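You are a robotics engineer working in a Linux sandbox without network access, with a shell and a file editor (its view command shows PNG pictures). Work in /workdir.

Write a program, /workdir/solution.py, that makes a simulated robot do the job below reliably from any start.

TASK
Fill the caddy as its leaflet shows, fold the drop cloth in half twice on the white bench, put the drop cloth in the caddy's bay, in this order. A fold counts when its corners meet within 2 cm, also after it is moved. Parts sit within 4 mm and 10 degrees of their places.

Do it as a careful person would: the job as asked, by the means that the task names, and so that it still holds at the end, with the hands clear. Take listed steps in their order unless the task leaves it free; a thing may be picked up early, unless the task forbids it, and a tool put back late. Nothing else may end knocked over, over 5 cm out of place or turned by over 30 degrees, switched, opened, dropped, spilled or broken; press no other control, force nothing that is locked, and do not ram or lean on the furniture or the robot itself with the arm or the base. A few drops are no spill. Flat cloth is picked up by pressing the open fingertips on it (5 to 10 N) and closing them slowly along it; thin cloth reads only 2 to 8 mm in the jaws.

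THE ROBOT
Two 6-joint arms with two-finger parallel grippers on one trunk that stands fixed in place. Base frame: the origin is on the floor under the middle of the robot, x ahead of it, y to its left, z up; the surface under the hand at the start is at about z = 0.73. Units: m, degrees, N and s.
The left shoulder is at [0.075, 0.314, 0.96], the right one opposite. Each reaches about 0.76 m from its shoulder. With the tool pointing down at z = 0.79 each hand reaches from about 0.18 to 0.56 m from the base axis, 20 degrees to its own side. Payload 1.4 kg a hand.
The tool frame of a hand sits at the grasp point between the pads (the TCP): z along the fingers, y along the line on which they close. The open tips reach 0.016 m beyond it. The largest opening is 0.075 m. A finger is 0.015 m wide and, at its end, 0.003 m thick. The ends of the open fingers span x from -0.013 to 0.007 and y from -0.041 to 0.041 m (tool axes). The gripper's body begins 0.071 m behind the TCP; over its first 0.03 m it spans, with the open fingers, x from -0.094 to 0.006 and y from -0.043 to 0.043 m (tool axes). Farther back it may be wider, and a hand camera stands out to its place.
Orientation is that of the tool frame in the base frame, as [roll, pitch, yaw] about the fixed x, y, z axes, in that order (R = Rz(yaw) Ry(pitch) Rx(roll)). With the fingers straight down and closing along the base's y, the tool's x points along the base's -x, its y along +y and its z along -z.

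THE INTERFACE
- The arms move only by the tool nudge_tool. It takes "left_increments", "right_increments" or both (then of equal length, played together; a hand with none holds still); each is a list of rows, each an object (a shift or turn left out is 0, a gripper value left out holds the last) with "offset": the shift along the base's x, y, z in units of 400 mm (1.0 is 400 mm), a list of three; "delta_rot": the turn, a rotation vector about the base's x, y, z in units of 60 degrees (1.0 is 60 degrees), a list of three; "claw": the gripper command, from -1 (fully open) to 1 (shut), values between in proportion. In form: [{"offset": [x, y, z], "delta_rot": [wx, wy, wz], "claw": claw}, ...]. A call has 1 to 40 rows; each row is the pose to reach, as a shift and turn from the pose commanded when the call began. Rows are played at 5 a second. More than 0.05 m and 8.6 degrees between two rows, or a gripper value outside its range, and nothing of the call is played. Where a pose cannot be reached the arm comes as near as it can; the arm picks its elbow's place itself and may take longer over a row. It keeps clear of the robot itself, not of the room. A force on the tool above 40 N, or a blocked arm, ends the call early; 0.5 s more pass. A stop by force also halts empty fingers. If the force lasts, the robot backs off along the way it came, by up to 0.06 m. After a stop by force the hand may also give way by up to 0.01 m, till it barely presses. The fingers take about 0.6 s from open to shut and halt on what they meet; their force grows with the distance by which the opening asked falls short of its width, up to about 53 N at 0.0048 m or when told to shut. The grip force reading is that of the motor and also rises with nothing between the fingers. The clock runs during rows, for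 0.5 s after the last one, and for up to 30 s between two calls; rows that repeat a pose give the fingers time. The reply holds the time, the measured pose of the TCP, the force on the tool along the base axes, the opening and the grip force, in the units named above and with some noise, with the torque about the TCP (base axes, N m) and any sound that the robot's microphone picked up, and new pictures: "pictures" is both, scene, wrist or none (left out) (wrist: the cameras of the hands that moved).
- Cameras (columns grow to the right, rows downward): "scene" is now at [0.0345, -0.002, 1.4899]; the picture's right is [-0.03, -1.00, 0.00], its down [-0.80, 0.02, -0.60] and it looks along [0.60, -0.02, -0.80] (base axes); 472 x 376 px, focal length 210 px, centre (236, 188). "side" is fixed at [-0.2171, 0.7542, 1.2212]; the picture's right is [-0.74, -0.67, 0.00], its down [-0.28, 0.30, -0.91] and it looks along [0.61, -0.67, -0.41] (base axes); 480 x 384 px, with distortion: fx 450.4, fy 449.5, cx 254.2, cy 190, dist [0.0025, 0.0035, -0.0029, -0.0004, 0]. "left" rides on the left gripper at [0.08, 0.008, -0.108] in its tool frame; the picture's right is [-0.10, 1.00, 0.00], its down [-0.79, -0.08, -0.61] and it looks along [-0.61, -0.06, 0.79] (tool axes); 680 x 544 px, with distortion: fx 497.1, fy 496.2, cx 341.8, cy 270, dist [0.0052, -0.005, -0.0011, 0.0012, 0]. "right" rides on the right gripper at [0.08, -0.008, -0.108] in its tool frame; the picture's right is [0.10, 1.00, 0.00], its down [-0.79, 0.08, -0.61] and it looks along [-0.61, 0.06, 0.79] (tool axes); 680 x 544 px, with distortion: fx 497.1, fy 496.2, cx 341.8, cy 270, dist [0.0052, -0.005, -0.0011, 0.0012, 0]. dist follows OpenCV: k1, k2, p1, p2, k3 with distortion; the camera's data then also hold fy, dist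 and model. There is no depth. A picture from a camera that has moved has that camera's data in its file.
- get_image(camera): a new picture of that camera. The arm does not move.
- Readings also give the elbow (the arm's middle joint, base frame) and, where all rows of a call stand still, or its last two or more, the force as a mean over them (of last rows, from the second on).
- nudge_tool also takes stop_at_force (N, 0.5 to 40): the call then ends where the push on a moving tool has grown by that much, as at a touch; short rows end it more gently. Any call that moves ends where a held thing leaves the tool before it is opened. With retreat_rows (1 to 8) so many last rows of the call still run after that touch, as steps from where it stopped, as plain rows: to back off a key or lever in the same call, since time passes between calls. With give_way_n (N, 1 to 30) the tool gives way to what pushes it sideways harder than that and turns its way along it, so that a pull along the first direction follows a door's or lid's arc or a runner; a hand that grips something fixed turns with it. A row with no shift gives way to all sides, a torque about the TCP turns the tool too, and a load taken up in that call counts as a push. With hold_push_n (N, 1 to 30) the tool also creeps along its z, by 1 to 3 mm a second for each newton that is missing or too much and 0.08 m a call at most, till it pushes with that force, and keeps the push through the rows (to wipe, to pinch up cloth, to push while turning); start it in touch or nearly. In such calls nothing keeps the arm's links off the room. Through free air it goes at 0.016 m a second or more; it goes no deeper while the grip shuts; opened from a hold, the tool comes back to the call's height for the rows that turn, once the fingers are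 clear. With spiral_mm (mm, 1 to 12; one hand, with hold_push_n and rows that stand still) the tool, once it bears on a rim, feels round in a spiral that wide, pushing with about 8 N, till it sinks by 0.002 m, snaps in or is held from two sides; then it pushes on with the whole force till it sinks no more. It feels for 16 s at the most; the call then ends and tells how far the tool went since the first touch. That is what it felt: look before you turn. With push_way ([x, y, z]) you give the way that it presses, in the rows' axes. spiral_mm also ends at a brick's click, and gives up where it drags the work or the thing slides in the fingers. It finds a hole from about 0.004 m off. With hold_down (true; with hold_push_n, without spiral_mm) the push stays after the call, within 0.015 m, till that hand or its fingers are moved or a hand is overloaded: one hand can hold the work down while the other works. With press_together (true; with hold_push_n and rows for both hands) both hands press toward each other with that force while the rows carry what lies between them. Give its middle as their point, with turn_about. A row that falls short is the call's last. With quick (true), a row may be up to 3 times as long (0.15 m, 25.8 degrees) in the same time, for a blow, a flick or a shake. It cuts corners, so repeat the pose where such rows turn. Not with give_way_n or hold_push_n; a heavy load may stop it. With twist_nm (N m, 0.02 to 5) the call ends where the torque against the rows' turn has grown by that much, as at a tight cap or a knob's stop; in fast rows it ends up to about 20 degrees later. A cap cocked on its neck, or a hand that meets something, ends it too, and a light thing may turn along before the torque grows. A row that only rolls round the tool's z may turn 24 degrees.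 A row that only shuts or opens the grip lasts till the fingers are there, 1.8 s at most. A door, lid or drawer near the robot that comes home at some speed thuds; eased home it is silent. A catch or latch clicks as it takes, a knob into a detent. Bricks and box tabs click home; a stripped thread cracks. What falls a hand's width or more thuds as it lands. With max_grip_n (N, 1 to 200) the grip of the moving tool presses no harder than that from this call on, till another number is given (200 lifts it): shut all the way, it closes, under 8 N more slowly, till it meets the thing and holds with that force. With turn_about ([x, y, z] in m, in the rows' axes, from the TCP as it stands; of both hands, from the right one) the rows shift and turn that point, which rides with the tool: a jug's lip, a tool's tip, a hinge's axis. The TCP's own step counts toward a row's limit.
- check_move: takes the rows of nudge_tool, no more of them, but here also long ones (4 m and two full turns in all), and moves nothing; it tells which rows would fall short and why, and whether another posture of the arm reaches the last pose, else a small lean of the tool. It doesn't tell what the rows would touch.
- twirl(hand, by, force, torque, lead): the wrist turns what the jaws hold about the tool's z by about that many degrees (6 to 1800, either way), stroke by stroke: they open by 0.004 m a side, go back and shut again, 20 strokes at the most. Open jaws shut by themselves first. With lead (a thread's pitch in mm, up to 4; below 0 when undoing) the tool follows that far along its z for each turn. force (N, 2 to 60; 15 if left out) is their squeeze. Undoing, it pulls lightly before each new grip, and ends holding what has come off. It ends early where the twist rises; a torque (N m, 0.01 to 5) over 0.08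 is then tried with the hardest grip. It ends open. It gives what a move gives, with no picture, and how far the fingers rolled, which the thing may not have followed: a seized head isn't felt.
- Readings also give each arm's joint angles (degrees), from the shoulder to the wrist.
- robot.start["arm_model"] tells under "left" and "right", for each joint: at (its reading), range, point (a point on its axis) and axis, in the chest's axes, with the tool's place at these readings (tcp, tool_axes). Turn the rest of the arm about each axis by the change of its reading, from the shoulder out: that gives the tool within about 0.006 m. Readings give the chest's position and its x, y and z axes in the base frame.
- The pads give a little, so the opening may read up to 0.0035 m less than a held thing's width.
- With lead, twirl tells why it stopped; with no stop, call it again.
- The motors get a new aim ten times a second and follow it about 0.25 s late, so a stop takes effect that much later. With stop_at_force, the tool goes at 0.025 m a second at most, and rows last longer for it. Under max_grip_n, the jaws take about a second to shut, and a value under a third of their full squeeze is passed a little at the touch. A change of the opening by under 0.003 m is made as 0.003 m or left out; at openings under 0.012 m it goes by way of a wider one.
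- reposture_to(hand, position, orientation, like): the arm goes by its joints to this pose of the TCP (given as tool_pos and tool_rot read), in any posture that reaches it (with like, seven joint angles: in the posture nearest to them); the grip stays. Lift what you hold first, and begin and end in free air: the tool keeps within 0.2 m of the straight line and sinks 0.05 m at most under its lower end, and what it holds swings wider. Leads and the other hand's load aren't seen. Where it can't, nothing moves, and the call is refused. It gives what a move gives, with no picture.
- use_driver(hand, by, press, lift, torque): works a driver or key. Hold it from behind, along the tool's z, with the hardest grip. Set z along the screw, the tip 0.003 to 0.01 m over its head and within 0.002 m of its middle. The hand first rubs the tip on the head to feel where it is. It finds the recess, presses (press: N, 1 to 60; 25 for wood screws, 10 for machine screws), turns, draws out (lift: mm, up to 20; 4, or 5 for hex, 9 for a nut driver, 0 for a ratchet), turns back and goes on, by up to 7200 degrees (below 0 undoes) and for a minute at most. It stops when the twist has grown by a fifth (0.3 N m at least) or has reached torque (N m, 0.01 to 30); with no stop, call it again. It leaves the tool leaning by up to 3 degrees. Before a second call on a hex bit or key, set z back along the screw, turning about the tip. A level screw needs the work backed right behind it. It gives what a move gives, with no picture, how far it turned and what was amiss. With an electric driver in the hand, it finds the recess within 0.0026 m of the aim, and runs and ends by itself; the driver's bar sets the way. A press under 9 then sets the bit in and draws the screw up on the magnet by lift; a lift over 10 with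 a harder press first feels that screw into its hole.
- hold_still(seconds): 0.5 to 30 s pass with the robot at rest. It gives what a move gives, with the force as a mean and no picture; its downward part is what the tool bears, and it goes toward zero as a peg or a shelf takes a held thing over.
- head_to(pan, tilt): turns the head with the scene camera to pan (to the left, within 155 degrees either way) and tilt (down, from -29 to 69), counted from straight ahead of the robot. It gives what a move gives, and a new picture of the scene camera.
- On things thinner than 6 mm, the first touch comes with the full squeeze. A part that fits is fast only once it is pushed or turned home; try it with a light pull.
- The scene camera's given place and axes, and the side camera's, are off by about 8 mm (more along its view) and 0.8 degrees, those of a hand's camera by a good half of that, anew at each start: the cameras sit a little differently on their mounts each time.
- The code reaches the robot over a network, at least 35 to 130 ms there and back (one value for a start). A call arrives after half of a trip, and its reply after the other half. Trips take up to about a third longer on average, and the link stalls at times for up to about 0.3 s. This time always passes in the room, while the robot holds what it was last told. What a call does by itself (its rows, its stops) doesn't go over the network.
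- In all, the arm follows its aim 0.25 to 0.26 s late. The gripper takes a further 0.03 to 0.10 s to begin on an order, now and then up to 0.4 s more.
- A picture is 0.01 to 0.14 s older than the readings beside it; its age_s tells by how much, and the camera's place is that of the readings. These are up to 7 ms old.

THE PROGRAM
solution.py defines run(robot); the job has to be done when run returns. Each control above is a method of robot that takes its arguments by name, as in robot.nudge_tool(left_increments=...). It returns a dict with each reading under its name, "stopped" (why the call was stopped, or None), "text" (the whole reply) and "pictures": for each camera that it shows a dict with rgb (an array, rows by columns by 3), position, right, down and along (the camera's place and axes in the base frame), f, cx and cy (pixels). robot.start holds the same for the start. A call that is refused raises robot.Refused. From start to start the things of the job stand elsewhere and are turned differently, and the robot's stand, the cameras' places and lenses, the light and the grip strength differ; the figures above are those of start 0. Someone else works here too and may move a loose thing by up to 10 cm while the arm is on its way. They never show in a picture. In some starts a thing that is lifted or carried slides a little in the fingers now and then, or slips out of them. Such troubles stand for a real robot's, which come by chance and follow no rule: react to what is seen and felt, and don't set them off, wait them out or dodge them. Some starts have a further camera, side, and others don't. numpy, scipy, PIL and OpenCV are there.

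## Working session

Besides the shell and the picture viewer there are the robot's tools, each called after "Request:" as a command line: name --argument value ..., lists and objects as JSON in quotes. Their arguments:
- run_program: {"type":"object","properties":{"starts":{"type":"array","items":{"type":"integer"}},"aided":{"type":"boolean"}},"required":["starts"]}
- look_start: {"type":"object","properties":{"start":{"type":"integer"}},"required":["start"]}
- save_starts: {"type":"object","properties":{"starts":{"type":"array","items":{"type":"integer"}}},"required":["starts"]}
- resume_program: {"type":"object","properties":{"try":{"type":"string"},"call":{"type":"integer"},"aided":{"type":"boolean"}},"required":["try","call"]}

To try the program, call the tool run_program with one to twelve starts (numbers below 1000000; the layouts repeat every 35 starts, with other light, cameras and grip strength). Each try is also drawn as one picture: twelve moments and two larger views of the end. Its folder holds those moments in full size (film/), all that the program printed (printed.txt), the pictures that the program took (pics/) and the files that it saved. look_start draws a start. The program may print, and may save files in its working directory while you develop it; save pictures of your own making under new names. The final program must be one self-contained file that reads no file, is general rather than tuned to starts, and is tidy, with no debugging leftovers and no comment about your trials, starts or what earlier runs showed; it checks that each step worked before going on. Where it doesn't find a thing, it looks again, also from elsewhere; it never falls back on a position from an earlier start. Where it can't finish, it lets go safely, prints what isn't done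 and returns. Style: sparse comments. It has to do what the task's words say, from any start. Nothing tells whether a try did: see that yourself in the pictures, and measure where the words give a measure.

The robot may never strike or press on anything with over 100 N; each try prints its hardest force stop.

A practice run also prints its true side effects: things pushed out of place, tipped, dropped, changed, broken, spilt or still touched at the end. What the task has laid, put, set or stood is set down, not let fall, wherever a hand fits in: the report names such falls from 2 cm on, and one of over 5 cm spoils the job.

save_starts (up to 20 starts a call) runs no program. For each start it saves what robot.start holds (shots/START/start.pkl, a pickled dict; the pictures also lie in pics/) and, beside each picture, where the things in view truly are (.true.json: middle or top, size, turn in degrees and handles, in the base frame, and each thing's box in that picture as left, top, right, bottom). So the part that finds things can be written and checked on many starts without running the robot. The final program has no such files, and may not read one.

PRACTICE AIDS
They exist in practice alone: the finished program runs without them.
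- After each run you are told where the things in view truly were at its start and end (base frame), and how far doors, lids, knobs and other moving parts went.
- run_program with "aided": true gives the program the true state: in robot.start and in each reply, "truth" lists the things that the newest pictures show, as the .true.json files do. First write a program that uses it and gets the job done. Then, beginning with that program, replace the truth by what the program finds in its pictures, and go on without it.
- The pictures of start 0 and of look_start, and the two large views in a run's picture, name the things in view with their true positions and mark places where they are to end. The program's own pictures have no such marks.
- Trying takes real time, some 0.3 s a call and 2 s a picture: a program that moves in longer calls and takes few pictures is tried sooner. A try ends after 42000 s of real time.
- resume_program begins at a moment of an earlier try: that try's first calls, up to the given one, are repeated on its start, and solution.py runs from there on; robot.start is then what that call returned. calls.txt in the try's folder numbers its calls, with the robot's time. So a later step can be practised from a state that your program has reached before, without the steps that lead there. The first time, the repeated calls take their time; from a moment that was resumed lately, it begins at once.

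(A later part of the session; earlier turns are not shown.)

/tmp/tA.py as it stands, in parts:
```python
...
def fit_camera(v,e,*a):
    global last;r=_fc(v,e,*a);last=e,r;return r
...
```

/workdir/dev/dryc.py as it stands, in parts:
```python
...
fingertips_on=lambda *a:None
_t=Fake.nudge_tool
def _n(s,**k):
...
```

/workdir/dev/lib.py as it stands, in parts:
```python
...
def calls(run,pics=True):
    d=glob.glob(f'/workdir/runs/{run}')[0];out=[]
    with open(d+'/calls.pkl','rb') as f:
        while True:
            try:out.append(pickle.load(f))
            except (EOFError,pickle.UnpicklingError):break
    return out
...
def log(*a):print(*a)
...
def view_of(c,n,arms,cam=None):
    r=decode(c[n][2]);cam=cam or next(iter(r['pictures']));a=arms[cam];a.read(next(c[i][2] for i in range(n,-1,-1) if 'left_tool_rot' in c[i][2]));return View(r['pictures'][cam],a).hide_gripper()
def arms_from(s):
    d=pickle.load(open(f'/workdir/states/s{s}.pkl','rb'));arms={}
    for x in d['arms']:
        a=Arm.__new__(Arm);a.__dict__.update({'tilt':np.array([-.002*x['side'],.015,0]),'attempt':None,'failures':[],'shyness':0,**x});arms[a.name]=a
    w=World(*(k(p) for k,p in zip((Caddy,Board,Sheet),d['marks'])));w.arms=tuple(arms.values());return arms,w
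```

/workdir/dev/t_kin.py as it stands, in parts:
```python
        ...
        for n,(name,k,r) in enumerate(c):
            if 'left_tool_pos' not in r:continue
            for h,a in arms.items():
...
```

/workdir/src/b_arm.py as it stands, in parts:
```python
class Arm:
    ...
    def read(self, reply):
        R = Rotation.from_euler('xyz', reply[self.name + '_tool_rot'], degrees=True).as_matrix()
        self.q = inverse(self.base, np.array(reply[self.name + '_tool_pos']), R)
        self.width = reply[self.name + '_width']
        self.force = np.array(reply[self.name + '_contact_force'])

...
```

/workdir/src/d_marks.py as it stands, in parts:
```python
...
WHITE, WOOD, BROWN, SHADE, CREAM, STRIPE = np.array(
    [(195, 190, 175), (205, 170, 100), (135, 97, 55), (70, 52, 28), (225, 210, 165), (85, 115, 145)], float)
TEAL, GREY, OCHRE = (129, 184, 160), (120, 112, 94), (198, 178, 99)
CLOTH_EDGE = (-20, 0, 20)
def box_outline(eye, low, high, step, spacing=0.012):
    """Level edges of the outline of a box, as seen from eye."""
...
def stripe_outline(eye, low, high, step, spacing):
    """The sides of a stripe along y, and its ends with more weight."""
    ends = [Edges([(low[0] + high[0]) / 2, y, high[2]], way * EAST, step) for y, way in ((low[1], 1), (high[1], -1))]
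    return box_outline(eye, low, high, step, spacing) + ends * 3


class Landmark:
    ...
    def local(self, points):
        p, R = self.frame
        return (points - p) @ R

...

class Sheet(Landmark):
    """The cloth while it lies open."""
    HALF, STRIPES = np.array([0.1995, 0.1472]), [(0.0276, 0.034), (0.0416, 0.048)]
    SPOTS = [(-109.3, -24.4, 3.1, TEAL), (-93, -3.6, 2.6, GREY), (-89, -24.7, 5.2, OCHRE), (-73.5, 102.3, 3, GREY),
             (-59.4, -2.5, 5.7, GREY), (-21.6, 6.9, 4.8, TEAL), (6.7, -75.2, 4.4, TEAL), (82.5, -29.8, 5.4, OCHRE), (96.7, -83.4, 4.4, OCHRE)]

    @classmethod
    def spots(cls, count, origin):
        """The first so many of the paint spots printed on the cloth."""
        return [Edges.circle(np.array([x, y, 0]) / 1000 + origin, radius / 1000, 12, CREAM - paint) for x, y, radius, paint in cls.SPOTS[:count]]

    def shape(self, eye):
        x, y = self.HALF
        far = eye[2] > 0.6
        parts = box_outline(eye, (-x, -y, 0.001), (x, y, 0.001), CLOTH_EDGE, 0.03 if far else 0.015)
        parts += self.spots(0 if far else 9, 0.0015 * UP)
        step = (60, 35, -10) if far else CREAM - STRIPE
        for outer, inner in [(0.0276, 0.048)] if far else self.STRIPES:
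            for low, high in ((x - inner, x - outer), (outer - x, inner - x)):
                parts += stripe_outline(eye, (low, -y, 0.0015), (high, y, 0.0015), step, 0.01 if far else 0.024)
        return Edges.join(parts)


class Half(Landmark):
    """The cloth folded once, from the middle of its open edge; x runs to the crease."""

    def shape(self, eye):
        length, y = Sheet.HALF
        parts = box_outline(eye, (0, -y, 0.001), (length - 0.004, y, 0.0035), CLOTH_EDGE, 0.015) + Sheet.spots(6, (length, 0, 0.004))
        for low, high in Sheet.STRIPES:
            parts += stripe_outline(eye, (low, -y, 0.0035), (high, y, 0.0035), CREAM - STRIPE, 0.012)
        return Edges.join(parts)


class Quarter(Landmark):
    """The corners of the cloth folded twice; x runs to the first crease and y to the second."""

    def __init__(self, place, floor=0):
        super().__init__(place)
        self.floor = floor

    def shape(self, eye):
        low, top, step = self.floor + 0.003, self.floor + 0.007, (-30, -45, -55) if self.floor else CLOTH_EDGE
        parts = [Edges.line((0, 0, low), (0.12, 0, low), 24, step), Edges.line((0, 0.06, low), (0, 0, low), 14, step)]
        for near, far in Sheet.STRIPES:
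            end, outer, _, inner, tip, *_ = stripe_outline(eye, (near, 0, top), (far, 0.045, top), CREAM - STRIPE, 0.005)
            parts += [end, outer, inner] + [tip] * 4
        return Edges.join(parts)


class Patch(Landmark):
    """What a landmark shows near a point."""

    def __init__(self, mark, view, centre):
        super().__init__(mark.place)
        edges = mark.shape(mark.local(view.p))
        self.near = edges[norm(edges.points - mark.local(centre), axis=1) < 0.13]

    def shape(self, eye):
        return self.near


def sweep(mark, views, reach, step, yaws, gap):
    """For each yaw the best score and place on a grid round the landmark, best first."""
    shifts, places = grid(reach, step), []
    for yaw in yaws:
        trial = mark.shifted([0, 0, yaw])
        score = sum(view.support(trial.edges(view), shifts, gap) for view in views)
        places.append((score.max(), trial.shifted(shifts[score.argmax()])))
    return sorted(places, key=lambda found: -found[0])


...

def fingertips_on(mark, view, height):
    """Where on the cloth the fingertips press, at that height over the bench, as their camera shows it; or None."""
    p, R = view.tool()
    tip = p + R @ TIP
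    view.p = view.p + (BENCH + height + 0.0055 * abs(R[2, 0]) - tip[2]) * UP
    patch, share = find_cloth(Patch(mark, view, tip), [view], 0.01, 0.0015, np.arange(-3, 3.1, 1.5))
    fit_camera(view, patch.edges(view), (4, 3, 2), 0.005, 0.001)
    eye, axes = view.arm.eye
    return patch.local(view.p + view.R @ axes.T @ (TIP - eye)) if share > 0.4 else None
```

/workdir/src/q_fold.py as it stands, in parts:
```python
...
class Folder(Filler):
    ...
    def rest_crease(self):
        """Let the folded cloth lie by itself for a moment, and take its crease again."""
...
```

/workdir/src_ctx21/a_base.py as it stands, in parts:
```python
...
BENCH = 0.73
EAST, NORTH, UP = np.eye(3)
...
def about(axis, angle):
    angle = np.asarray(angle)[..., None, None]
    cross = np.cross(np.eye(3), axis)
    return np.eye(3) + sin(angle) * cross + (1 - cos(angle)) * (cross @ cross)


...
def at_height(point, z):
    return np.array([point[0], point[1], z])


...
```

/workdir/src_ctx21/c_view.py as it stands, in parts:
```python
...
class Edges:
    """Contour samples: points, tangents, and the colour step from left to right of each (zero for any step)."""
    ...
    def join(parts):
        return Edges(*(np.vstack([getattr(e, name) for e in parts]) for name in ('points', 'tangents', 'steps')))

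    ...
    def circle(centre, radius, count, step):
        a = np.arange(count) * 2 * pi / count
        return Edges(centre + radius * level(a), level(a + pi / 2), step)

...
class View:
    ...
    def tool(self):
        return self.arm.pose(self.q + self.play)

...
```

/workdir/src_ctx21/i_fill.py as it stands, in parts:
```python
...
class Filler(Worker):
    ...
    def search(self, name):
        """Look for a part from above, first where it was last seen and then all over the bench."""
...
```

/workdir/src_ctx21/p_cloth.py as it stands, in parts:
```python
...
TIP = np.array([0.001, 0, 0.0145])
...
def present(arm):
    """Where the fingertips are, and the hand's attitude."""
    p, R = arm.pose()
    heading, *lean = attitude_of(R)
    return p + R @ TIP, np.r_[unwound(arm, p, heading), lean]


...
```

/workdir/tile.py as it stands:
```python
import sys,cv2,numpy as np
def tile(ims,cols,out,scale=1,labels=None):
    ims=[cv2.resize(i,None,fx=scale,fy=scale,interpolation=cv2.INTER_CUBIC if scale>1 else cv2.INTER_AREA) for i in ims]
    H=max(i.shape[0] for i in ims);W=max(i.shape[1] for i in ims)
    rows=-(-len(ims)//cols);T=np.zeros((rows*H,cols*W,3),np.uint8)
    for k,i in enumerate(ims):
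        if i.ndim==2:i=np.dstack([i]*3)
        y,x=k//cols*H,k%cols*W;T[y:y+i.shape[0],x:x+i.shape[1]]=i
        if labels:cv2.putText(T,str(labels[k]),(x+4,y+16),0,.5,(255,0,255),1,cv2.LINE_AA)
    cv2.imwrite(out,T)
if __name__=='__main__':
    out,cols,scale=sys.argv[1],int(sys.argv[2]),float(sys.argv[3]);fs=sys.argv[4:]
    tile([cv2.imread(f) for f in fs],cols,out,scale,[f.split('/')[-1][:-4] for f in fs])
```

```bash
cd /workdir
cat dev/tpics.py; cat dev/lib.py | head -70; sed -n '/>> 104/,/>> 117/p' runs/032_start1/log.txt | cut -c1-260
```

```text
# tpics.py run cam tag1,tag2 starts.. : wrist pictures at the first log lines with these tags
exec(open('/workdir/dev/lib.py').read())
import re
run,cam,tags=sys.argv[1],sys.argv[2],sys.argv[3].split(',');ims=[]
x0,y0,x1,y1=[int(x) for x in os.environ.get('CROP','140,80,540,340').split(',')];W=int(os.environ.get('W',400))
for s in sys.argv[4:]:
    C=calls(f'{run}_start{s}');L=open(f'/workdir/runs/{run}_start{s}/log.txt').read().split(os.environ.get('AFTER','>> FOLD1'))[-1 if 'LAST' in os.environ else 1]
    for tag in tags:
        m=re.search(r'(\d+) '+tag,L)
        if not m: ims.append(np.zeros((int(W*(y1-y0)/(x1-x0)),W,3),np.uint8));continue
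        i=int(m.group(1))
        while cam not in (C[i][2].get('pictures') or {}): i+=int(os.environ.get('STEP',-1))
        im=cv2.imdecode(C[i][2]['pictures'][cam]['rgb'],1)[...,::-1][y0:y1,x0:x1];im=cv2.resize(im,(W,int(W*(y1-y0)/(x1-x0))),interpolation=cv2.INTER_AREA).astype(float)
        if 'RAW' not in os.environ: g=im.mean(2);lo,hi=np.percentile(g[g>70],[3,99.5]);im=(im-lo)/(hi-lo)*200+45
        im=im.clip(0,255).astype(np.uint8).copy();cv2.putText(im,f'{s} {i}',(4,16),0,.6,(0,0,255),2);ims.append(im)
n=int(os.environ.get('N',4));ims+=[ims[0]*0]*(-len(ims)%n);cv2.imwrite('/tmp/s.png',np.vstack([np.hstack(ims[i:i+n]) for i in range(0,len(ims),n)]))
import sys,glob,pickle,json,os,time
sys.path[:0]=['/workdir']
from tile import tile
for _f in sorted(glob.glob('/workdir/src/*.py')): exec(compile(open(_f).read(),_f,'exec'))
np.set_printoptions(precision=4,suppress=True,linewidth=170)
def bgr(a): return np.ascontiguousarray(np.clip(a,0,255).astype(np.uint8)[...,::-1])
def shot(s): return pickle.load(open(f'/workdir/shots/{s}/start.pkl','rb'))
def truth(s): return json.load(open(f'/workdir/shots/{s%35}/pics/000_scene.true.json'))['things']
def dots(v,uv,col=(255,0,255),r=1,k=1):
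    for u in np.reshape(uv,(-1,2)):
        if np.abs(u).max()<5000: cv2.circle(v,(int(((u[0]+.5)*k-.5)*16),int(((u[1]+.5)*k-.5)*16)),int(16*r),col,-1,cv2.LINE_AA,4)
def rect(view,o,ex,ey,nx,ny):
    i,j=np.meshgrid(np.arange(nx),np.arange(ny))
    v,s=view.sample(view.project(np.asarray(o)+i[...,None]*np.asarray(ex)+j[...,None]*np.asarray(ey)));return v,s
def calls(run,pics=True):
    d=glob.glob(f'/workdir/runs/{run}')[0];out=[]
    with open(d+'/calls.pkl','rb') as f:
        while True:
            try:out.append(pickle.load(f))
            except (EOFError,pickle.UnpicklingError):break
    return out
def decode(r):
    r=dict(r)
    if r.get('pictures'):r['pictures']={c:{**p,'rgb':cv2.imdecode(p['rgb'],1)} for c,p in r['pictures'].items()}
    return r
class EndOfLog(BaseException):pass
class Replay:
    class Refused(Exception):pass
    def __init__(s,run):s.c=calls(run);s.start=decode(s.c[0][2]);s.n=0;s.truth={};s._truth(s.start)
    def _truth(s,r):
        t=r.get('truth') or []
        if isinstance(t,dict):t=t.get('things',[])
        if t:s.fresh=t
        for x in t:s.truth[x['name']]=x
    def __getattr__(s,name):
        if name.startswith('_'):raise AttributeError(name)
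        def call(**k):
            s.n+=1
            if s.n>=len(s.c) or s.c[s.n][0]!=name:raise EndOfLog(f'{s.n} wanted {name}')
            s._truth(s.c[s.n][2]);return decode(s.c[s.n][2])
        return call
def log(*a):print(*a)
def true_marks(s):
    T={t['name']:t for t in truth(s)};oc=np.array(T['drop cloth']['own_corners']);c=T['paint caddy'];b=T['brown project board']
    return Caddy([*c['centre'][:2],radians(c['yaw'])]),Board([*b['centre'][:2],radians(b['yaw'])]),Sheet([*oc.mean(0)[:2],bearing(oc[3]+oc[2]-oc[0]-oc[1])])
def gauge(world,s):
    "p,R taking true coordinates to the program's"
    A=np.array([m.frame[0] for m in true_marks(s)[:2]]);B=np.array([world.caddy.frame[0],world.board.frame[0]])
    R=about(UP,bearing(B[1]-B[0])-bearing(A[1]-A[0]));return B[1]-R@A[1],R
def surveyed(run):
    w=Worker(Replay(run));w.world=w.overview();views=w.survey();return w,views
def saved(s):
    "world, views, true parts of a stored survey"
    d=pickle.load(open(f'/workdir/v/sv{s}.pkl','rb'));views=[]
    for e in d['views']:
        v=View.__new__(View);v.__dict__.update(e);v.image=v.image.astype(np.float32);v.blurs={};v.name=v.arm;views.append(v)
    p,R=d['gauge'];T={}
    for t in d['truth']:
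        if 'pot' in t['name']:T[t['name'].split()[0]]=(R@np.array(t['centre'])+p,t['tilt'],t['yaw'])
    return World(*(k(p) for k,p in zip((Caddy,Board,Sheet),d['marks']))),views,T
def crop_part(P,f,size=200,what=None):
    v=P.view;uv=v.project(f.middle);r=(f.length*.55+.012)*497/norm(v.p-f.middle);M=np.array([[2*r/size,0,uv[0]-r],[0,2*r/size,uv[1]-r]])
    src=bgr(v.image) if what is None else bgr(np.repeat(what[...,None],3,2)*255)
    im=cv2.warpAffine(src,M,(size,size),flags=cv2.WARP_INVERSE_MAP|cv2.INTER_CUBIC)
    pts,_,fa=(POT if f.is_pot else BRUSH).contour(f.foot[None],f.axis[None],v.p);dots(im,(v.project(pts[0][fa[0]])-uv+r)*size/2/r,r=.8);return im
def arms_of(run):
    d=pickle.load(open(glob.glob(f'/workdir/runs/{run}')[0]+'/state.pkl','rb'));arms={}
    for s in d['arms']:
        a=Arm.__new__(Arm);a.__dict__.update({'tilt':np.array([-.002*s['side'],.015,0]),'attempt':None,'failures':[],'shyness':0,**s});arms[a.name]=a
    w=World(*(k(p) for k,p in zip((Caddy,Board,Sheet),d['marks'])));w.arms=tuple(arms.values());return arms,w
   >> 104 t168 carried 12 w [3.5,1.9] 19 [[1,7,-3],[-4,9,2],[2,-9,3],[1,-7,-3]] z 1
   >> 109 t176 bench  w [40.3,24.0] 19 [[2,7,-3],[-4,9,2],[2,-9,3],[1,-8,-3]] z 1
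   >> 114 t180 again  w [31.7,24.0] 19 [[2,7,-3],[-4,9,2],[2,-9,3],[1,-8,-3]] z 1
   GAPS 0.000  0/0
   GAPS sidle 0.053 back 0.00
   >> 117 t186 located Quarter [ 0.3465 -0.0403 -0.1681] share 0.67 [[7.4,2.6],[1.1,3.5],[10.1,-13.2],[9.0,-12.3]] 19
```

```bash
cd /workdir && cat > /tmp/t1.py <<'E'
exec(open('/workdir/dev/lib.py').read())
import re
ims=[]
for s in [1,3,7,10,13,15]:
    C=calls(f'032_start{s}');L=open(f'/workdir/runs/032_start{s}/log.txt').read()
    n0=int(re.findall(r'>> (\d+) t\d+ carried 12',L)[-1]);n1=int(re.search(r'>> (\d+) t\d+ again',L).group(1))
    print('==',s)
    for i in range(n0,n1+2):
        name,a,r=C[i][:3]
        if name=='nudge_tool':
            print(i,[k[0] for k in a if 'incr' in k],len(next(v for k,v in a.items() if 'incr' in k)),np.round(r['left_tool_pos'],4),np.round(r['left_tool_rot']),r['left_contact_force'],r['left_width'],r['left_grip_force'],str(r['stopped'])[:70])
        elif 'left' in (r.get('pictures') or {}):
            im=cv2.imdecode(r['pictures']['left']['rgb'],1)[...,::-1][60:380,120:560].astype(float);g=im.mean(2);lo,hi=np.percentile(g[g>70],[3,99.5]);im=((im-lo)/(hi-lo)*200+45).clip(0,255).astype(np.uint8).copy();cv2.putText(im,f'{s} {i}',(4,16),0,.6,(0,0,255),2);ims.append(im)
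ims+=[ims[0]*0]*(-len(ims)%4);cv2.imwrite('/tmp/s.png',np.vstack([np.hstack(ims[i:i+4]) for i in range(0,len(ims),4)]))
E
OMP_NUM_THREADS=1 python /tmp/t1.py
```

```text
== 1
104 ['l', 'r'] 20 [0.3649 0.0877 0.7516] [-131.   12. -162.] [-1.3, -0.7, 4.1] 0.0035 54.8 None
106 ['r'] 2 [0.3625 0.0877 0.7509] [-131.   12. -163.] [-1.6, -0.1, 4.2] 0.0035 55.4 None
107 ['r'] 7 [0.3621 0.0877 0.7508] [-131.   12. -163.] [-2.5, -0.9, 3.4] 0.0035 55.0 None
108 ['l'] 3 [0.3628 0.0828 0.7573] [-129.   12. -163.] [-1.1, -0.1, 1.0] 0.0403 0.1 None
109 ['l'] 9 [0.3539 0.0889 0.761 ] [-131.   10. -163.] [2.7, -0.6, -4.5] 0.0403 0.0 None
112 ['l'] 4 [0.3524 0.0885 0.7559] [-130.    9. -163.] [-7.4, 10.4, 17.0] 0.04 0.1 None
113 ['l'] 4 [0.3531 0.0885 0.7553] [-129.    8. -163.] [-10.5, 15.5, 23.7] 0.04 0.1 None
114 ['l'] 5 [0.3548 0.0891 0.7542] [-129.    9. -163.] [-0.7, -0.5, 1.1] 0.0317 0.0 stopped in row 1 (left hand): the force on the tool passed its limit a
== 3
105 ['l', 'r'] 15 [0.3894 0.1306 0.7506] [-146.   25.  176.] [-2.4, -0.9, 3.9] 0.0039 58.1 None
107 ['r'] 2 [0.3894 0.1305 0.7506] [-145.   25.  176.] [-2.5, -0.1, 3.7] 0.0036 57.4 None
108 ['r'] 7 [0.3895 0.1305 0.7506] [-145.   25.  176.] [-1.9, 0.4, 3.8] 0.0039 58.0 None
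109 ['l'] 3 [0.3878 0.1287 0.7511] [-144.   24.  176.] [-2.8, 0.3, 3.1] 0.0398 0.0 None
110 ['l'] 9 [0.3887 0.1291 0.7658] [-145.   25.  176.] [2.9, -0.7, -2.9] 0.04 0.0 None
113 ['l'] 4 [0.3874 0.1318 0.7509] [-145.   24.  176.] [-2.3, 0.7, 6.3] 0.0398 0.0 None
114 ['l'] 1 [0.386  0.1304 0.7501] [-145.   25.  176.] [-1.3, 3.2, 10.1] 0.0398 0.0 None
115 ['l'] 5 [0.3849 0.1323 0.7449] [-146.   25.  176.] [0.6, 1.1, 3.2] 0.0062 6.0 None
== 7
113 ['l', 'r'] 15 [0.3897 0.1107 0.7642] [-147.   22.  173.] [-3.7, -0.3, 3.2] 0.0038 58.6 None
115 ['r'] 2 [0.3897 0.1107 0.7641] [-147.   22.  173.] [-3.7, 1.8, 4.1] 0.0038 57.6 None
116 ['r'] 7 [0.3898 0.1107 0.7641] [-147.   22.  173.] [-3.7, -0.1, 4.1] 0.0038 58.3 None
117 ['l'] 3 [0.3884 0.1102 0.7629] [-147.   22.  173.] [-2.0, -0.1, 4.0] 0.0397 0.1 None
118 ['l'] 10 [0.3891 0.1111 0.776 ] [-147.   22.  173.] [1.5, -2.2, -3.2] 0.0397 0.2 None
121 ['l'] 4 [0.3817 0.112  0.7619] [-147.   21.  173.] [-1.0, 1.6, 5.6] 0.0397 0.0 None
122 ['l'] 3 [0.3824 0.1127 0.762 ] [-147.   21.  173.] [-6.9, 3.8, 7.9] 0.0397 0.1 None
123 ['l'] 5 [0.396  0.1089 0.7633] [-146.   24.  174.] [-2.8, 0.1, 4.3] 0.0042 52.2 None
== 10
100 ['l', 'r'] 17 [0.3769 0.1032 0.7643] [-135.   32.  180.] [0.0, -1.4, 3.9] 0.0042 50.5 None
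102 ['r'] 2 [0.3767 0.1032 0.7642] [-135.   32.  180.] [-0.1, -1.5, 4.8] 0.0042 49.9 None
103 ['r'] 7 [0.3767 0.1033 0.7641] [-135.   32. -180.] [0.4, -0.9, 4.4] 0.0042 50.0 None
104 ['l'] 3 [0.3713 0.099  0.7672] [-133.   31.  180.] [-0.1, 0.0, 4.6] 0.0395 0.1 None
105 ['l'] 10 [0.3725 0.1019 0.776 ] [-135.   31.  180.] [2.8, -1.6, -4.3] 0.0399 0.1 None
108 ['l'] 4 [0.3702 0.1048 0.7661] [-134.   30. -180.] [-6.7, 5.0, 13.3] 0.0395 0.1 None
109 ['l'] 3 [0.3703 0.1048 0.7654] [-134.   30. -180.] [-7.8, 9.0, 17.9] 0.0395 0.1 None
110 ['l'] 5 [0.3844 0.104  0.7605] [-136.   34. -180.] [-2.8, 1.2, 4.3] 0.0065 6.9 None
== 13
74 ['l', 'r'] 16 [0.365  0.1751 0.7599] [-142.   42. -178.] [1.4, -1.3, 3.2] 0.004 49.8 None
76 ['r'] 2 [0.3638 0.1747 0.7598] [-142.   42. -178.] [1.3, -0.6, 4.6] 0.004 49.5 None
77 ['r'] 7 [0.3636 0.1747 0.7597] [-142.   42. -178.] [0.6, -1.1, 3.8] 0.004 49.5 None
78 ['l'] 3 [0.3614 0.1744 0.7584] [-142.   41. -178.] [-1.4, 0.7, 4.6] 0.04 0.0 None
79 ['l'] 10 [0.3628 0.1747 0.7733] [-142.   42. -178.] [0.7, -0.8, -4.8] 0.04 0.2 None
82 ['l'] 4 [0.3571 0.1739 0.759 ] [-141.   39. -177.] [-7.1, 5.9, 14.8] 0.0398 0.1 None
83 ['l'] 4 [0.357  0.1742 0.7582] [-140.   40. -177.] [-10.2, 9.8, 20.1] 0.0395 0.0 None
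84 ['l'] 5 [0.361  0.1741 0.7569] [-140.   41. -177.] [-0.8, 0.4, 2.6] 0.0315 0.0 stopped in row 1 (left hand): the force on the tool passed its limit a
== 15
89 ['l', 'r'] 15 [0.3763 0.1292 0.7573] [-151.   24.  172.] [0.8, -1.5, 3.6] 0.0038 48.5 None
91 ['r'] 2 [0.3761 0.1291 0.7573] [-151.   24.  172.] [0.1, -0.6, 3.5] 0.0038 48.6 None
92 ['r'] 7 [0.376  0.1292 0.7571] [-151.   24.  172.] [0.7, -0.1, 4.2] 0.0038 48.4 None
93 ['l'] 3 [0.3724 0.1264 0.7565] [-150.   23.  172.] [-1.0, -1.0, 4.9] 0.0395 0.0 None
94 ['l'] 10 [0.3732 0.1288 0.7682] [-151.   23.  172.] [-0.1, 0.8, -3.6] 0.0399 0.1 None
97 ['l'] 4 [0.3673 0.1317 0.7558] [-151.   22.  172.] [-3.9, 1.4, 10.4] 0.0395 0.1 None
98 ['l'] 3 [0.367  0.1298 0.7562] [-151.   22.  172.] [-8.4, 5.1, 12.6] 0.0395 0.1 None
99 ['l'] 5 [0.3824 0.1265 0.754 ] [-151.   25.  172.] [-2.4, 1.4, 2.6] 0.0076 6.1 None
```

View /tmp/s.png

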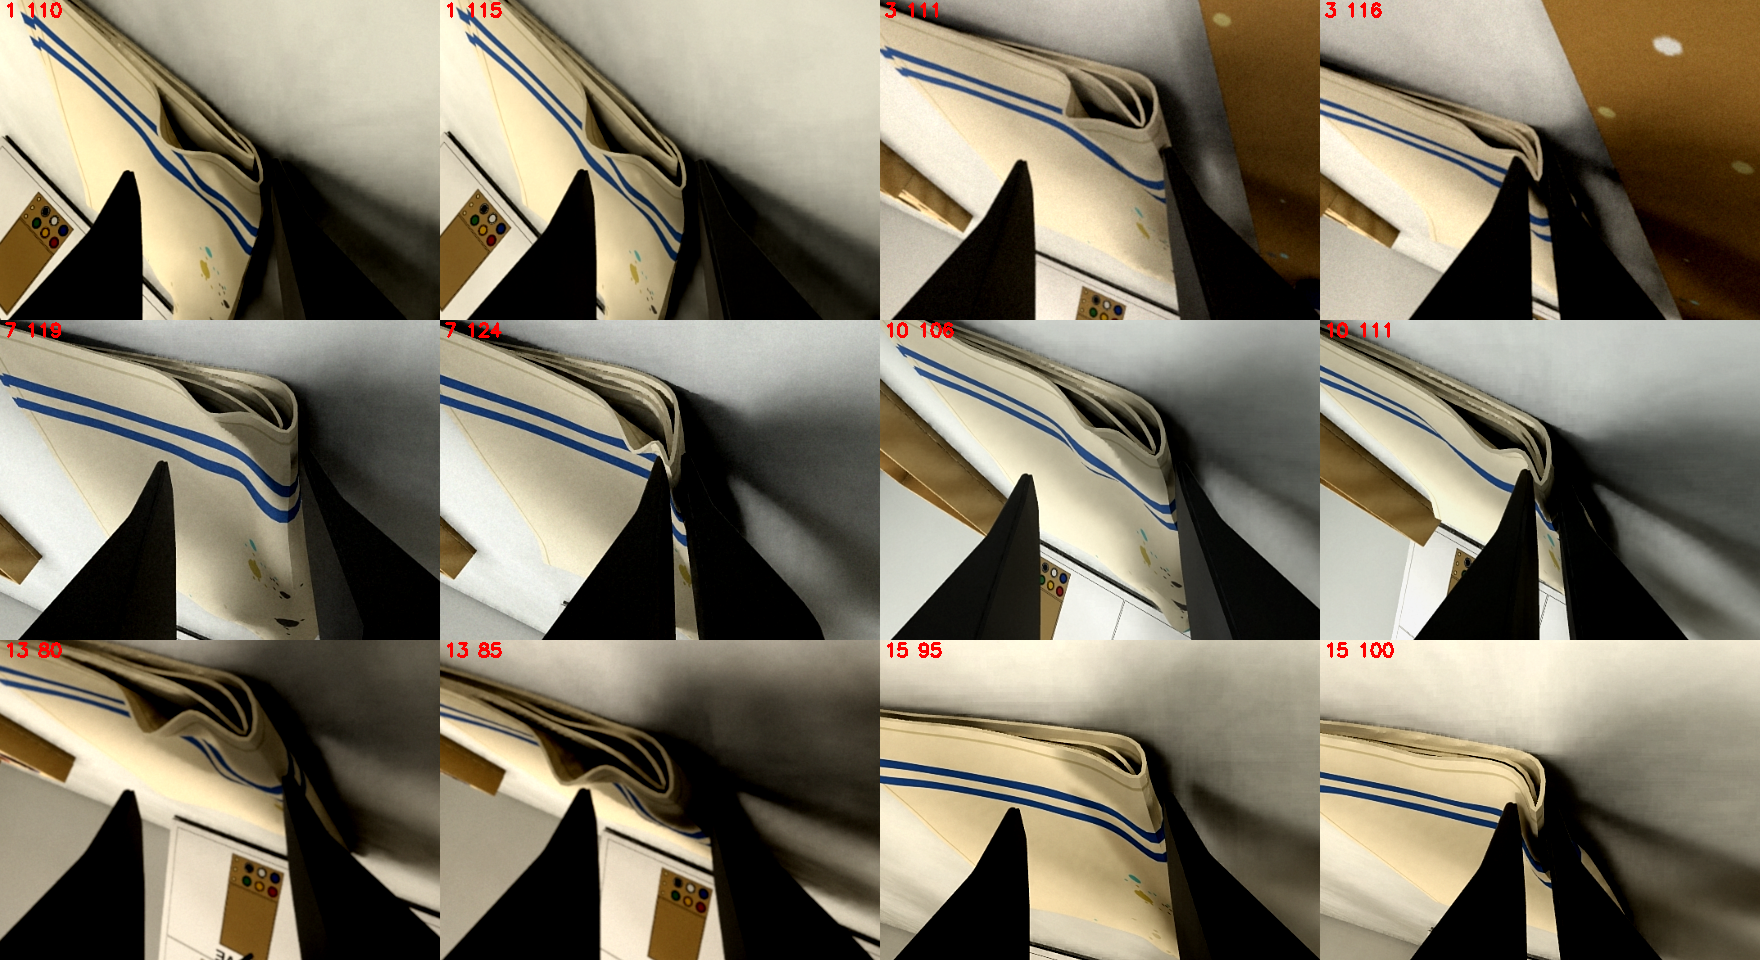

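```bash
cd /workdir && rm -rf src_ctx22 && cp -r src src_ctx22 && python - <<'E'
import re
p='src/d_marks.py';s=open(p).read()
a=s.index('class Sheet(');b=s.index('class Quarter(')
s=s[:a]+'''class Sheet(Landmark):
    """The cloth while it lies open."""
    HALF, STRIPES = np.array([0.1995, 0.1472]), [(0.0276, 0.034), (0.0416, 0.048)]
    SPOTS = [(-109.3, -24.4, 3.1, TEAL), (-93, -3.6, 2.6, GREY), (-89, -24.7, 5.2, OCHRE), (-73.5, 102.3, 3, GREY),
             (-59.4, -2.5, 5.7, GREY), (-21.6, 6.9, 4.8, TEAL), (6.7, -75.2, 4.4, TEAL), (82.5, -29.8, 5.4, OCHRE), (96.7, -83.4, 4.4, OCHRE)]

    def spots(self, count=9, origin=0.0015 * UP):
        """The paint spots printed on the cloth."""
        return Edges.join([Edges.circle(np.array([x, y, 0]) / 1000 + origin, radius / 1000, 12, CREAM - paint)
                           for x, y, radius, paint in self.SPOTS[:count]])

    def lines(self, eye):
        x, y = self.HALF
        far = eye[2] > 0.6
        parts = box_outline(eye, (-x, -y, 0.001), (x, y, 0.001), CLOTH_EDGE, 0.03 if far else 0.015)
        step = (60, 35, -10) if far else CREAM - STRIPE
        for outer, inner in [(0.0276, 0.048)] if far else self.STRIPES:
            for low, high in ((x - inner, x - outer), (outer - x, inner - x)):
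                parts += stripe_outline(eye, (low, -y, 0.0015), (high, y, 0.0015), step, 0.01 if far else 0.024)
        return Edges.join(parts)

    def shape(self, eye):
        return self.lines(eye) if eye[2] > 0.6 else Edges.join([self.lines(eye), self.spots()])


class Half(Sheet):
    """The cloth folded once, from the middle of its open edge; x runs to the crease."""

    def spots(self):
        return super().spots(6, (self.HALF[0], 0, 0.004))

    def lines(self, eye):
        length, y = self.HALF
        parts = box_outline(eye, (0, -y, 0.001), (length - 0.004, y, 0.0035), CLOTH_EDGE, 0.015)
        for low, high in self.STRIPES:
            parts += stripe_outline(eye, (low, -y, 0.0035), (high, y, 0.0035), CREAM - STRIPE, 0.012)
        return Edges.join(parts)


'''+s[b:]
a=s.index('class Patch(');b=s.index('def sweep(')
s=s[:a]+'''class Patch(Landmark):
    """The cloth's lines close to a point, and its spots some way round it."""

    def __init__(self, cloth, view, centre):
        super().__init__(cloth.place)
        self.near = Edges.join([edges[norm(edges.points - cloth.local(centre), axis=1) < reach]
                                for edges, reach in ((cloth.lines(cloth.local(view.p)), 0.06), (cloth.spots(), 0.17))])

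    def shape(self, eye):
        return self.near


'''+s[b:]
a=s.index('def fingertips_on(')
s=s[:a]+'''def fingertips_on(cloth, view, height):
    """Where on the cloth the fingertips press, at that height over the bench, as their camera shows it; or None."""
    p, R = view.tool()
    tip = p + R @ TIP
    patch, trials = Patch(cloth, view, tip), []
    for sag in about(R[:, 1], radians(np.arange(-4, 4.1, 0.5))):
        trial = copy(view)
        trial.p, trial.R = at_height(tip, BENCH + height + 0.0055 * abs(R[2, 0])) + sag @ (view.p - tip), sag @ view.R
        trials.append((*sweep(patch, [trial], 0.014, 0.002, radians([-1.5, 0, 1.5]), 3)[0], trial))
    score, patch, view = max(trials, key=lambda trial: trial[0])
    fitting, visible = fit_camera(view, patch.edges(view), (4, 3, 2), 0.008, 0.002)
    log('   GAPS tips score %.0f fitting %d of %d' % (score, fitting, visible))  #D
    eye, axes = view.arm.eye
    return patch.local(view.p + view.R @ axes.T @ (TIP - eye)) if fitting > max(0.3 * visible, 20) else None
'''
open(p,'w').write(s)
E
cat > /tmp/tB2.py <<'E'
exec(open('/workdir/dev/lib.py').read())
import re
run=sys.argv[1]
for s in map(int,sys.argv[2:]):
    C=calls(f'{run}_start{s}');arms,w=arms_from(s);L=open(f'/workdir/runs/{run}_start{s}/log.txt').read()
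    mark=None;o=[]
    def log(t): global last; last=re.findall(r'\d+',t)
    for l in L.splitlines():
        m=re.search(r'located (Half|Sheet) \[(.*?)\]',l)
        if m: mark=eval(m.group(1))(np.array(m.group(2).split(),float));o.append('\n ')
        if ' led ' in l: break
        m=re.search(r'>> (\d+) t\d+ set (.) seen (\S+)',l)
        if m:
            n=int(m.group(1));a={'l':'left','r':'right'}[m.group(2)];v=view_of(C,n,arms,a)
            spot=np.array((0,(.1472-.018)*arms[a].side,.001) if type(mark) is Sheet else (.021,-.001,.002) if a=='left' else (.178,-.0005,.003))
            seen=fingertips_on(mark,v,spot[2]);rd=mark.local(present(arms[a])[0])-spot
            o.append('%s%s>%s %s'%(a[0],m.group(3).rsplit(',',1)[0][1:] if type(mark) is Sheet or a=='right' else '%.0f,%.0f'%tuple(1000*rd[:2]),None if seen is None else '%.1f,%.1f'%tuple(1000*(seen-spot)[:2]),'/'.join(last)))
    print(s,*o,sep=' | ')
E
OMP_NUM_THREADS=1 python /tmp/tB2.py 032 1 2 3 5 7 8 10 12 13 15 16 19
```

```text
1 | 
  | l0.3,-4.3>0.6,-4.5 27/24/32 | r3.1,3.7>3.0,3.6 35/32/44 | r-1.5,0.1>-1.9,-1.0 36/34/44 | r-2.4,-0.8>-2.5,-1.5 35/33/44 | r1.0,0.4>3.0,-0.2 33/25/44 | 
  | l2,0>6.6,0.9 62/56/112 | r-5.2,0.3>-1.3,2.5 51/52/79 | l-5,10>2.7,8.1 47/52/97 | r-1.5,-1.8>2.4,0.3 57/56/80 | l-10,-1>-6.9,-4.5 50/53/102 | r-0.5,0.8>2.1,1.8 54/55/80 | l-7,-1>1.3,-1.5 50/63/108 | l-10,-3>-6.4,-4.9 48/53/102 | l-6,2>-4.5,1.0 61/47/108
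2 | 
  | l-1.6,-2.1>None 25/20/32 | r0.8,3.7>1.2,4.6 33/34/45 | l-1.7,-0.1>-1.2,-0.2 27/30/32 | r-1.1,0.7>0.1,0.7 38/28/46 | l-0.1,-0.9>0.5,-1.2 26/28/32 | r0.0,-0.0>1.3,-0.2 38/28/44 | 
  | l3,2>4.3,-0.9 64/48/112 | r-7.8,-2.9>-8.1,-2.9 45/42/79 | l-3,-10>-2.4,-12.7 63/53/110 | r-1.1,-0.8>-0.3,0.7 48/52/80 | l-2,-14>-6.5,-15.5 53/38/102 | l-1,3>-0.5,-0.4 66/54/109 | l0,-3>-1.3,-4.5 65/49/105 | l1,7>1.3,3.1 65/48/109
3 | 
  | l-2.4,-3.0>None 26/17/32 | r2.0,1.4>2.6,0.8 40/30/49 | l1.5,-3.1>0.9,-3.6 28/27/32 | r-0.0,0.5>0.2,-0.2 41/31/49 | l-2.1,0.7>-2.4,0.6 27/28/32 | l0.5,-0.2>0.2,-0.6 27/27/32 | 
  | l-1,1>5.9,-5.3 52/65/109 | r-5.4,-1.5>-4.7,-1.8 60/58/80 | l-7,0>-7.6,-3.6 56/47/105 | r-1.0,2.9>-1.2,3.0 63/68/80 | l-9,-1>-8.9,-3.6 67/47/105 | r-0.5,-1.1>-0.3,-1.0 63/66/80 | l-6,-1>-4.9,-3.4 57/49/105 | l-3,-5>2.1,-7.9 56/68/110 | l-6,-3>-6.1,-6.2 57/44/105
5 | 
  | l-1.0,-3.6>-1.3,-3.6 26/22/32 | r3.3,5.5>3.4,4.9 37/27/47 | l0.9,-1.7>0.1,-1.6 27/27/32 | r-0.2,0.1>-3.5,-0.5 37/30/49 | 
  | l1,1>9.1,-3.7 58/63/111 | r-6.1,4.4>-5.9,4.4 59/64/79 | l-9,-1>-4.1,-3.0 57/65/103 | r0.1,3.0>-0.1,3.0 64/68/80 | l-8,-3>-7.1,-7.6 51/50/104 | r0.4,-4.4>1.5,-4.1 63/56/80 | r0.3,-2.0>0.7,-2.1 64/61/80 | r0.4,-1.4>0.9,-0.9 65/55/80
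7 | 
  | l2.3,-0.3>3.3,-0.7 21/21/31 | r2.0,4.6>1.7,4.1 37/33/44 | l0.5,-1.0>None 20/16/30 | r5.4,5.2>4.8,4.9 31/23/47 | r-1.5,-1.3>-1.9,-1.9 33/26/47 | r1.5,0.1>1.2,0.5 35/22/47 | r0.7,0.1>0.3,-0.5 32/26/47 | 
  | l-1,-3>2.7,-2.9 70/42/106 | r-5.0,-2.6>-2.7,-1.7 55/54/79 | l-5,1>2.7,-1.3 64/71/108 | r-1.5,-2.9>-1.2,-2.6 60/64/79 | l-3,2>0.3,1.0 69/50/108 | r0.6,2.8>0.3,2.3 58/58/80 | l-2,4>5.2,1.6 64/65/110 | r1.0,2.8>1.3,4.0 57/69/80 | l-8,-1>-0.4,-3.5 59/63/105 | r-1.0,-3.4>0.1,-2.9 55/53/80 | l-4,-1>4.3,-3.1 58/63/107 | r-0.4,-1.5>0.8,0.2 55/66/80
8 | 
  | l1.2,-0.9>0.8,-1.3 25/22/32 | r6.4,5.2>6.3,4.7 41/41/52 | l0.5,-1.3>-0.4,-2.0 25/25/32 | r1.9,1.6>2.3,0.6 37/31/46 | r1.1,0.5>1.2,-0.7 35/28/47 | 
  | l1,-1>9.6,-1.5 61/57/111 | r-5.4,-0.9>-1.8,-0.5 58/55/80 | l-11,-1>-6.7,0.7 66/39/101 | r0.2,0.6>4.6,1.7 62/57/80
10 | 
  | l3.3,1.5>None 14/16/20 | r6.6,7.5>6.7,7.2 45/45/56 | l-0.3,0.6>None 14/15/20 | r4.6,3.9>2.1,3.5 25/21/51 | r1.2,0.7>-1.0,0.1 26/23/44 | 
  | l1,-1>None 73/33/112 | r-5.8,-5.2>-2.6,-4.1 52/53/79 | l-5,11>None 45/23/89 | r-0.4,1.5>-1.3,1.6 57/67/80 | l-6,6>-2.6,8.8 51/36/93 | r-0.3,-0.4>-1.0,-0.2 59/60/80 | l-4,2>4.4,2.1 56/63/104 | l-12,-3>-3.8,-5.7 56/59/99 | l-7,-1>1.3,-4.1 60/60/106
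12 | 
  | l3.8,-1.0>None 28/20/32 | r5.8,5.1>4.9,4.2 44/42/56 | l-2.4,0.8>-2.6,0.8 28/29/32 | r5.3,2.2>None 26/16/44 | l2.3,-0.7>2.0,-0.8 28/29/32 | r2.6,1.3>0.5,1.3 27/21/44 | l-1.3,0.3>-1.5,0.3 29/31/32 | r-0.8,0.8>None 26/18/45 | 
  | l1,-0>9.5,-2.0 67/68/109 | r-6.3,-1.3>-1.3,-0.3 55/55/79 | l-10,-3>-3.0,-2.9 53/61/100 | r0.0,-0.4>-1.1,-0.2 59/55/80 | l-11,7>-6.0,5.0 51/50/100 | l-11,0>-8.3,-1.0 58/42/99 | l-11,-1>-3.7,-1.8 55/64/100 | l-12,-3>-9.4,-4.5 57/40/97
13 | 
  | l-2.0,-3.6>None 19/18/27 | r-0.6,1.1>-2.1,0.2 40/35/47 | lone>None 15/16/25 | 
  | l1,0>1.4,1.5 62/46/109 | r-3.4,3.7>-3.2,4.3 61/56/80 | r-2.9,-5.2>-2.8,-4.8 61/61/80 | r2.6,0.3>2.7,0.5 65/62/80
15 | 
  | l0.5,-5.7>0.7,-6.2 26/24/32 | r3.5,4.2>3.4,3.9 36/25/44 | l-0.3,-0.9>-0.5,-1.5 25/26/32 | r-0.0,0.5>0.0,0.0 34/25/44 | 
  | l4,2>7.7,1.4 65/49/114 | r-4.4,1.6>-4.0,2.3 55/60/80 | l-6,13>-3.6,14.9 51/34/90 | r-2.4,1.3>-2.2,1.6 67/65/80 | l-4,12>-2.0,10.6 51/39/88 | r0.8,-0.1>1.4,0.3 64/62/80 | l-3,4>-3.7,4.5 61/49/107 | l-5,1>-2.8,0.2 64/49/107
16 | 
  | l-0.3,-1.8>None 19/19/20 | r3.0,3.6>2.9,3.0 48/34/53 | r0.5,0.5>0.4,-0.2 39/28/47 | 
  | l3,1>8.1,-0.8 67/70/113 | r-4.0,-2.7>-0.3,0.0 52/56/80 | l-10,-3>-8.7,-3.8 64/58/99 | r-1.6,2.3>-0.5,3.6 52/53/77 | l-4,-1>-5.8,-2.2 55/43/105 | r-0.3,-3.2>1.1,-1.8 57/54/80 | l-1,-0>-1.5,-1.4 60/45/108 | r0.4,-0.2>2.1,1.8 58/54/80
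19 | 
  | l-2.4,-4.1>-2.0,-4.7 26/28/32 | r1.7,4.4>None 24/17/32 | l2.0,-1.2>2.2,-2.1 28/30/32 | r0.5,-0.3>None 25/19/32 | l0.0,-1.1>0.2,-1.6 27/32/32 | 
  | l1,0>3.9,-1.5 61/55/111 | r-6.5,2.6>-6.6,2.3 57/63/80 | l-5,12>2.5,8.5 45/56/102 | r-0.7,-0.3>-1.5,-0.1 60/61/80 | l-10,-1>-8.2,-1.7 46/53/101 | l-11,-2>-13.6,-2.6 45/34/101 | l-9,3>-8.3,3.2 49/39/104 | l-10,2>-4.2,-1.5 46/61/102
```

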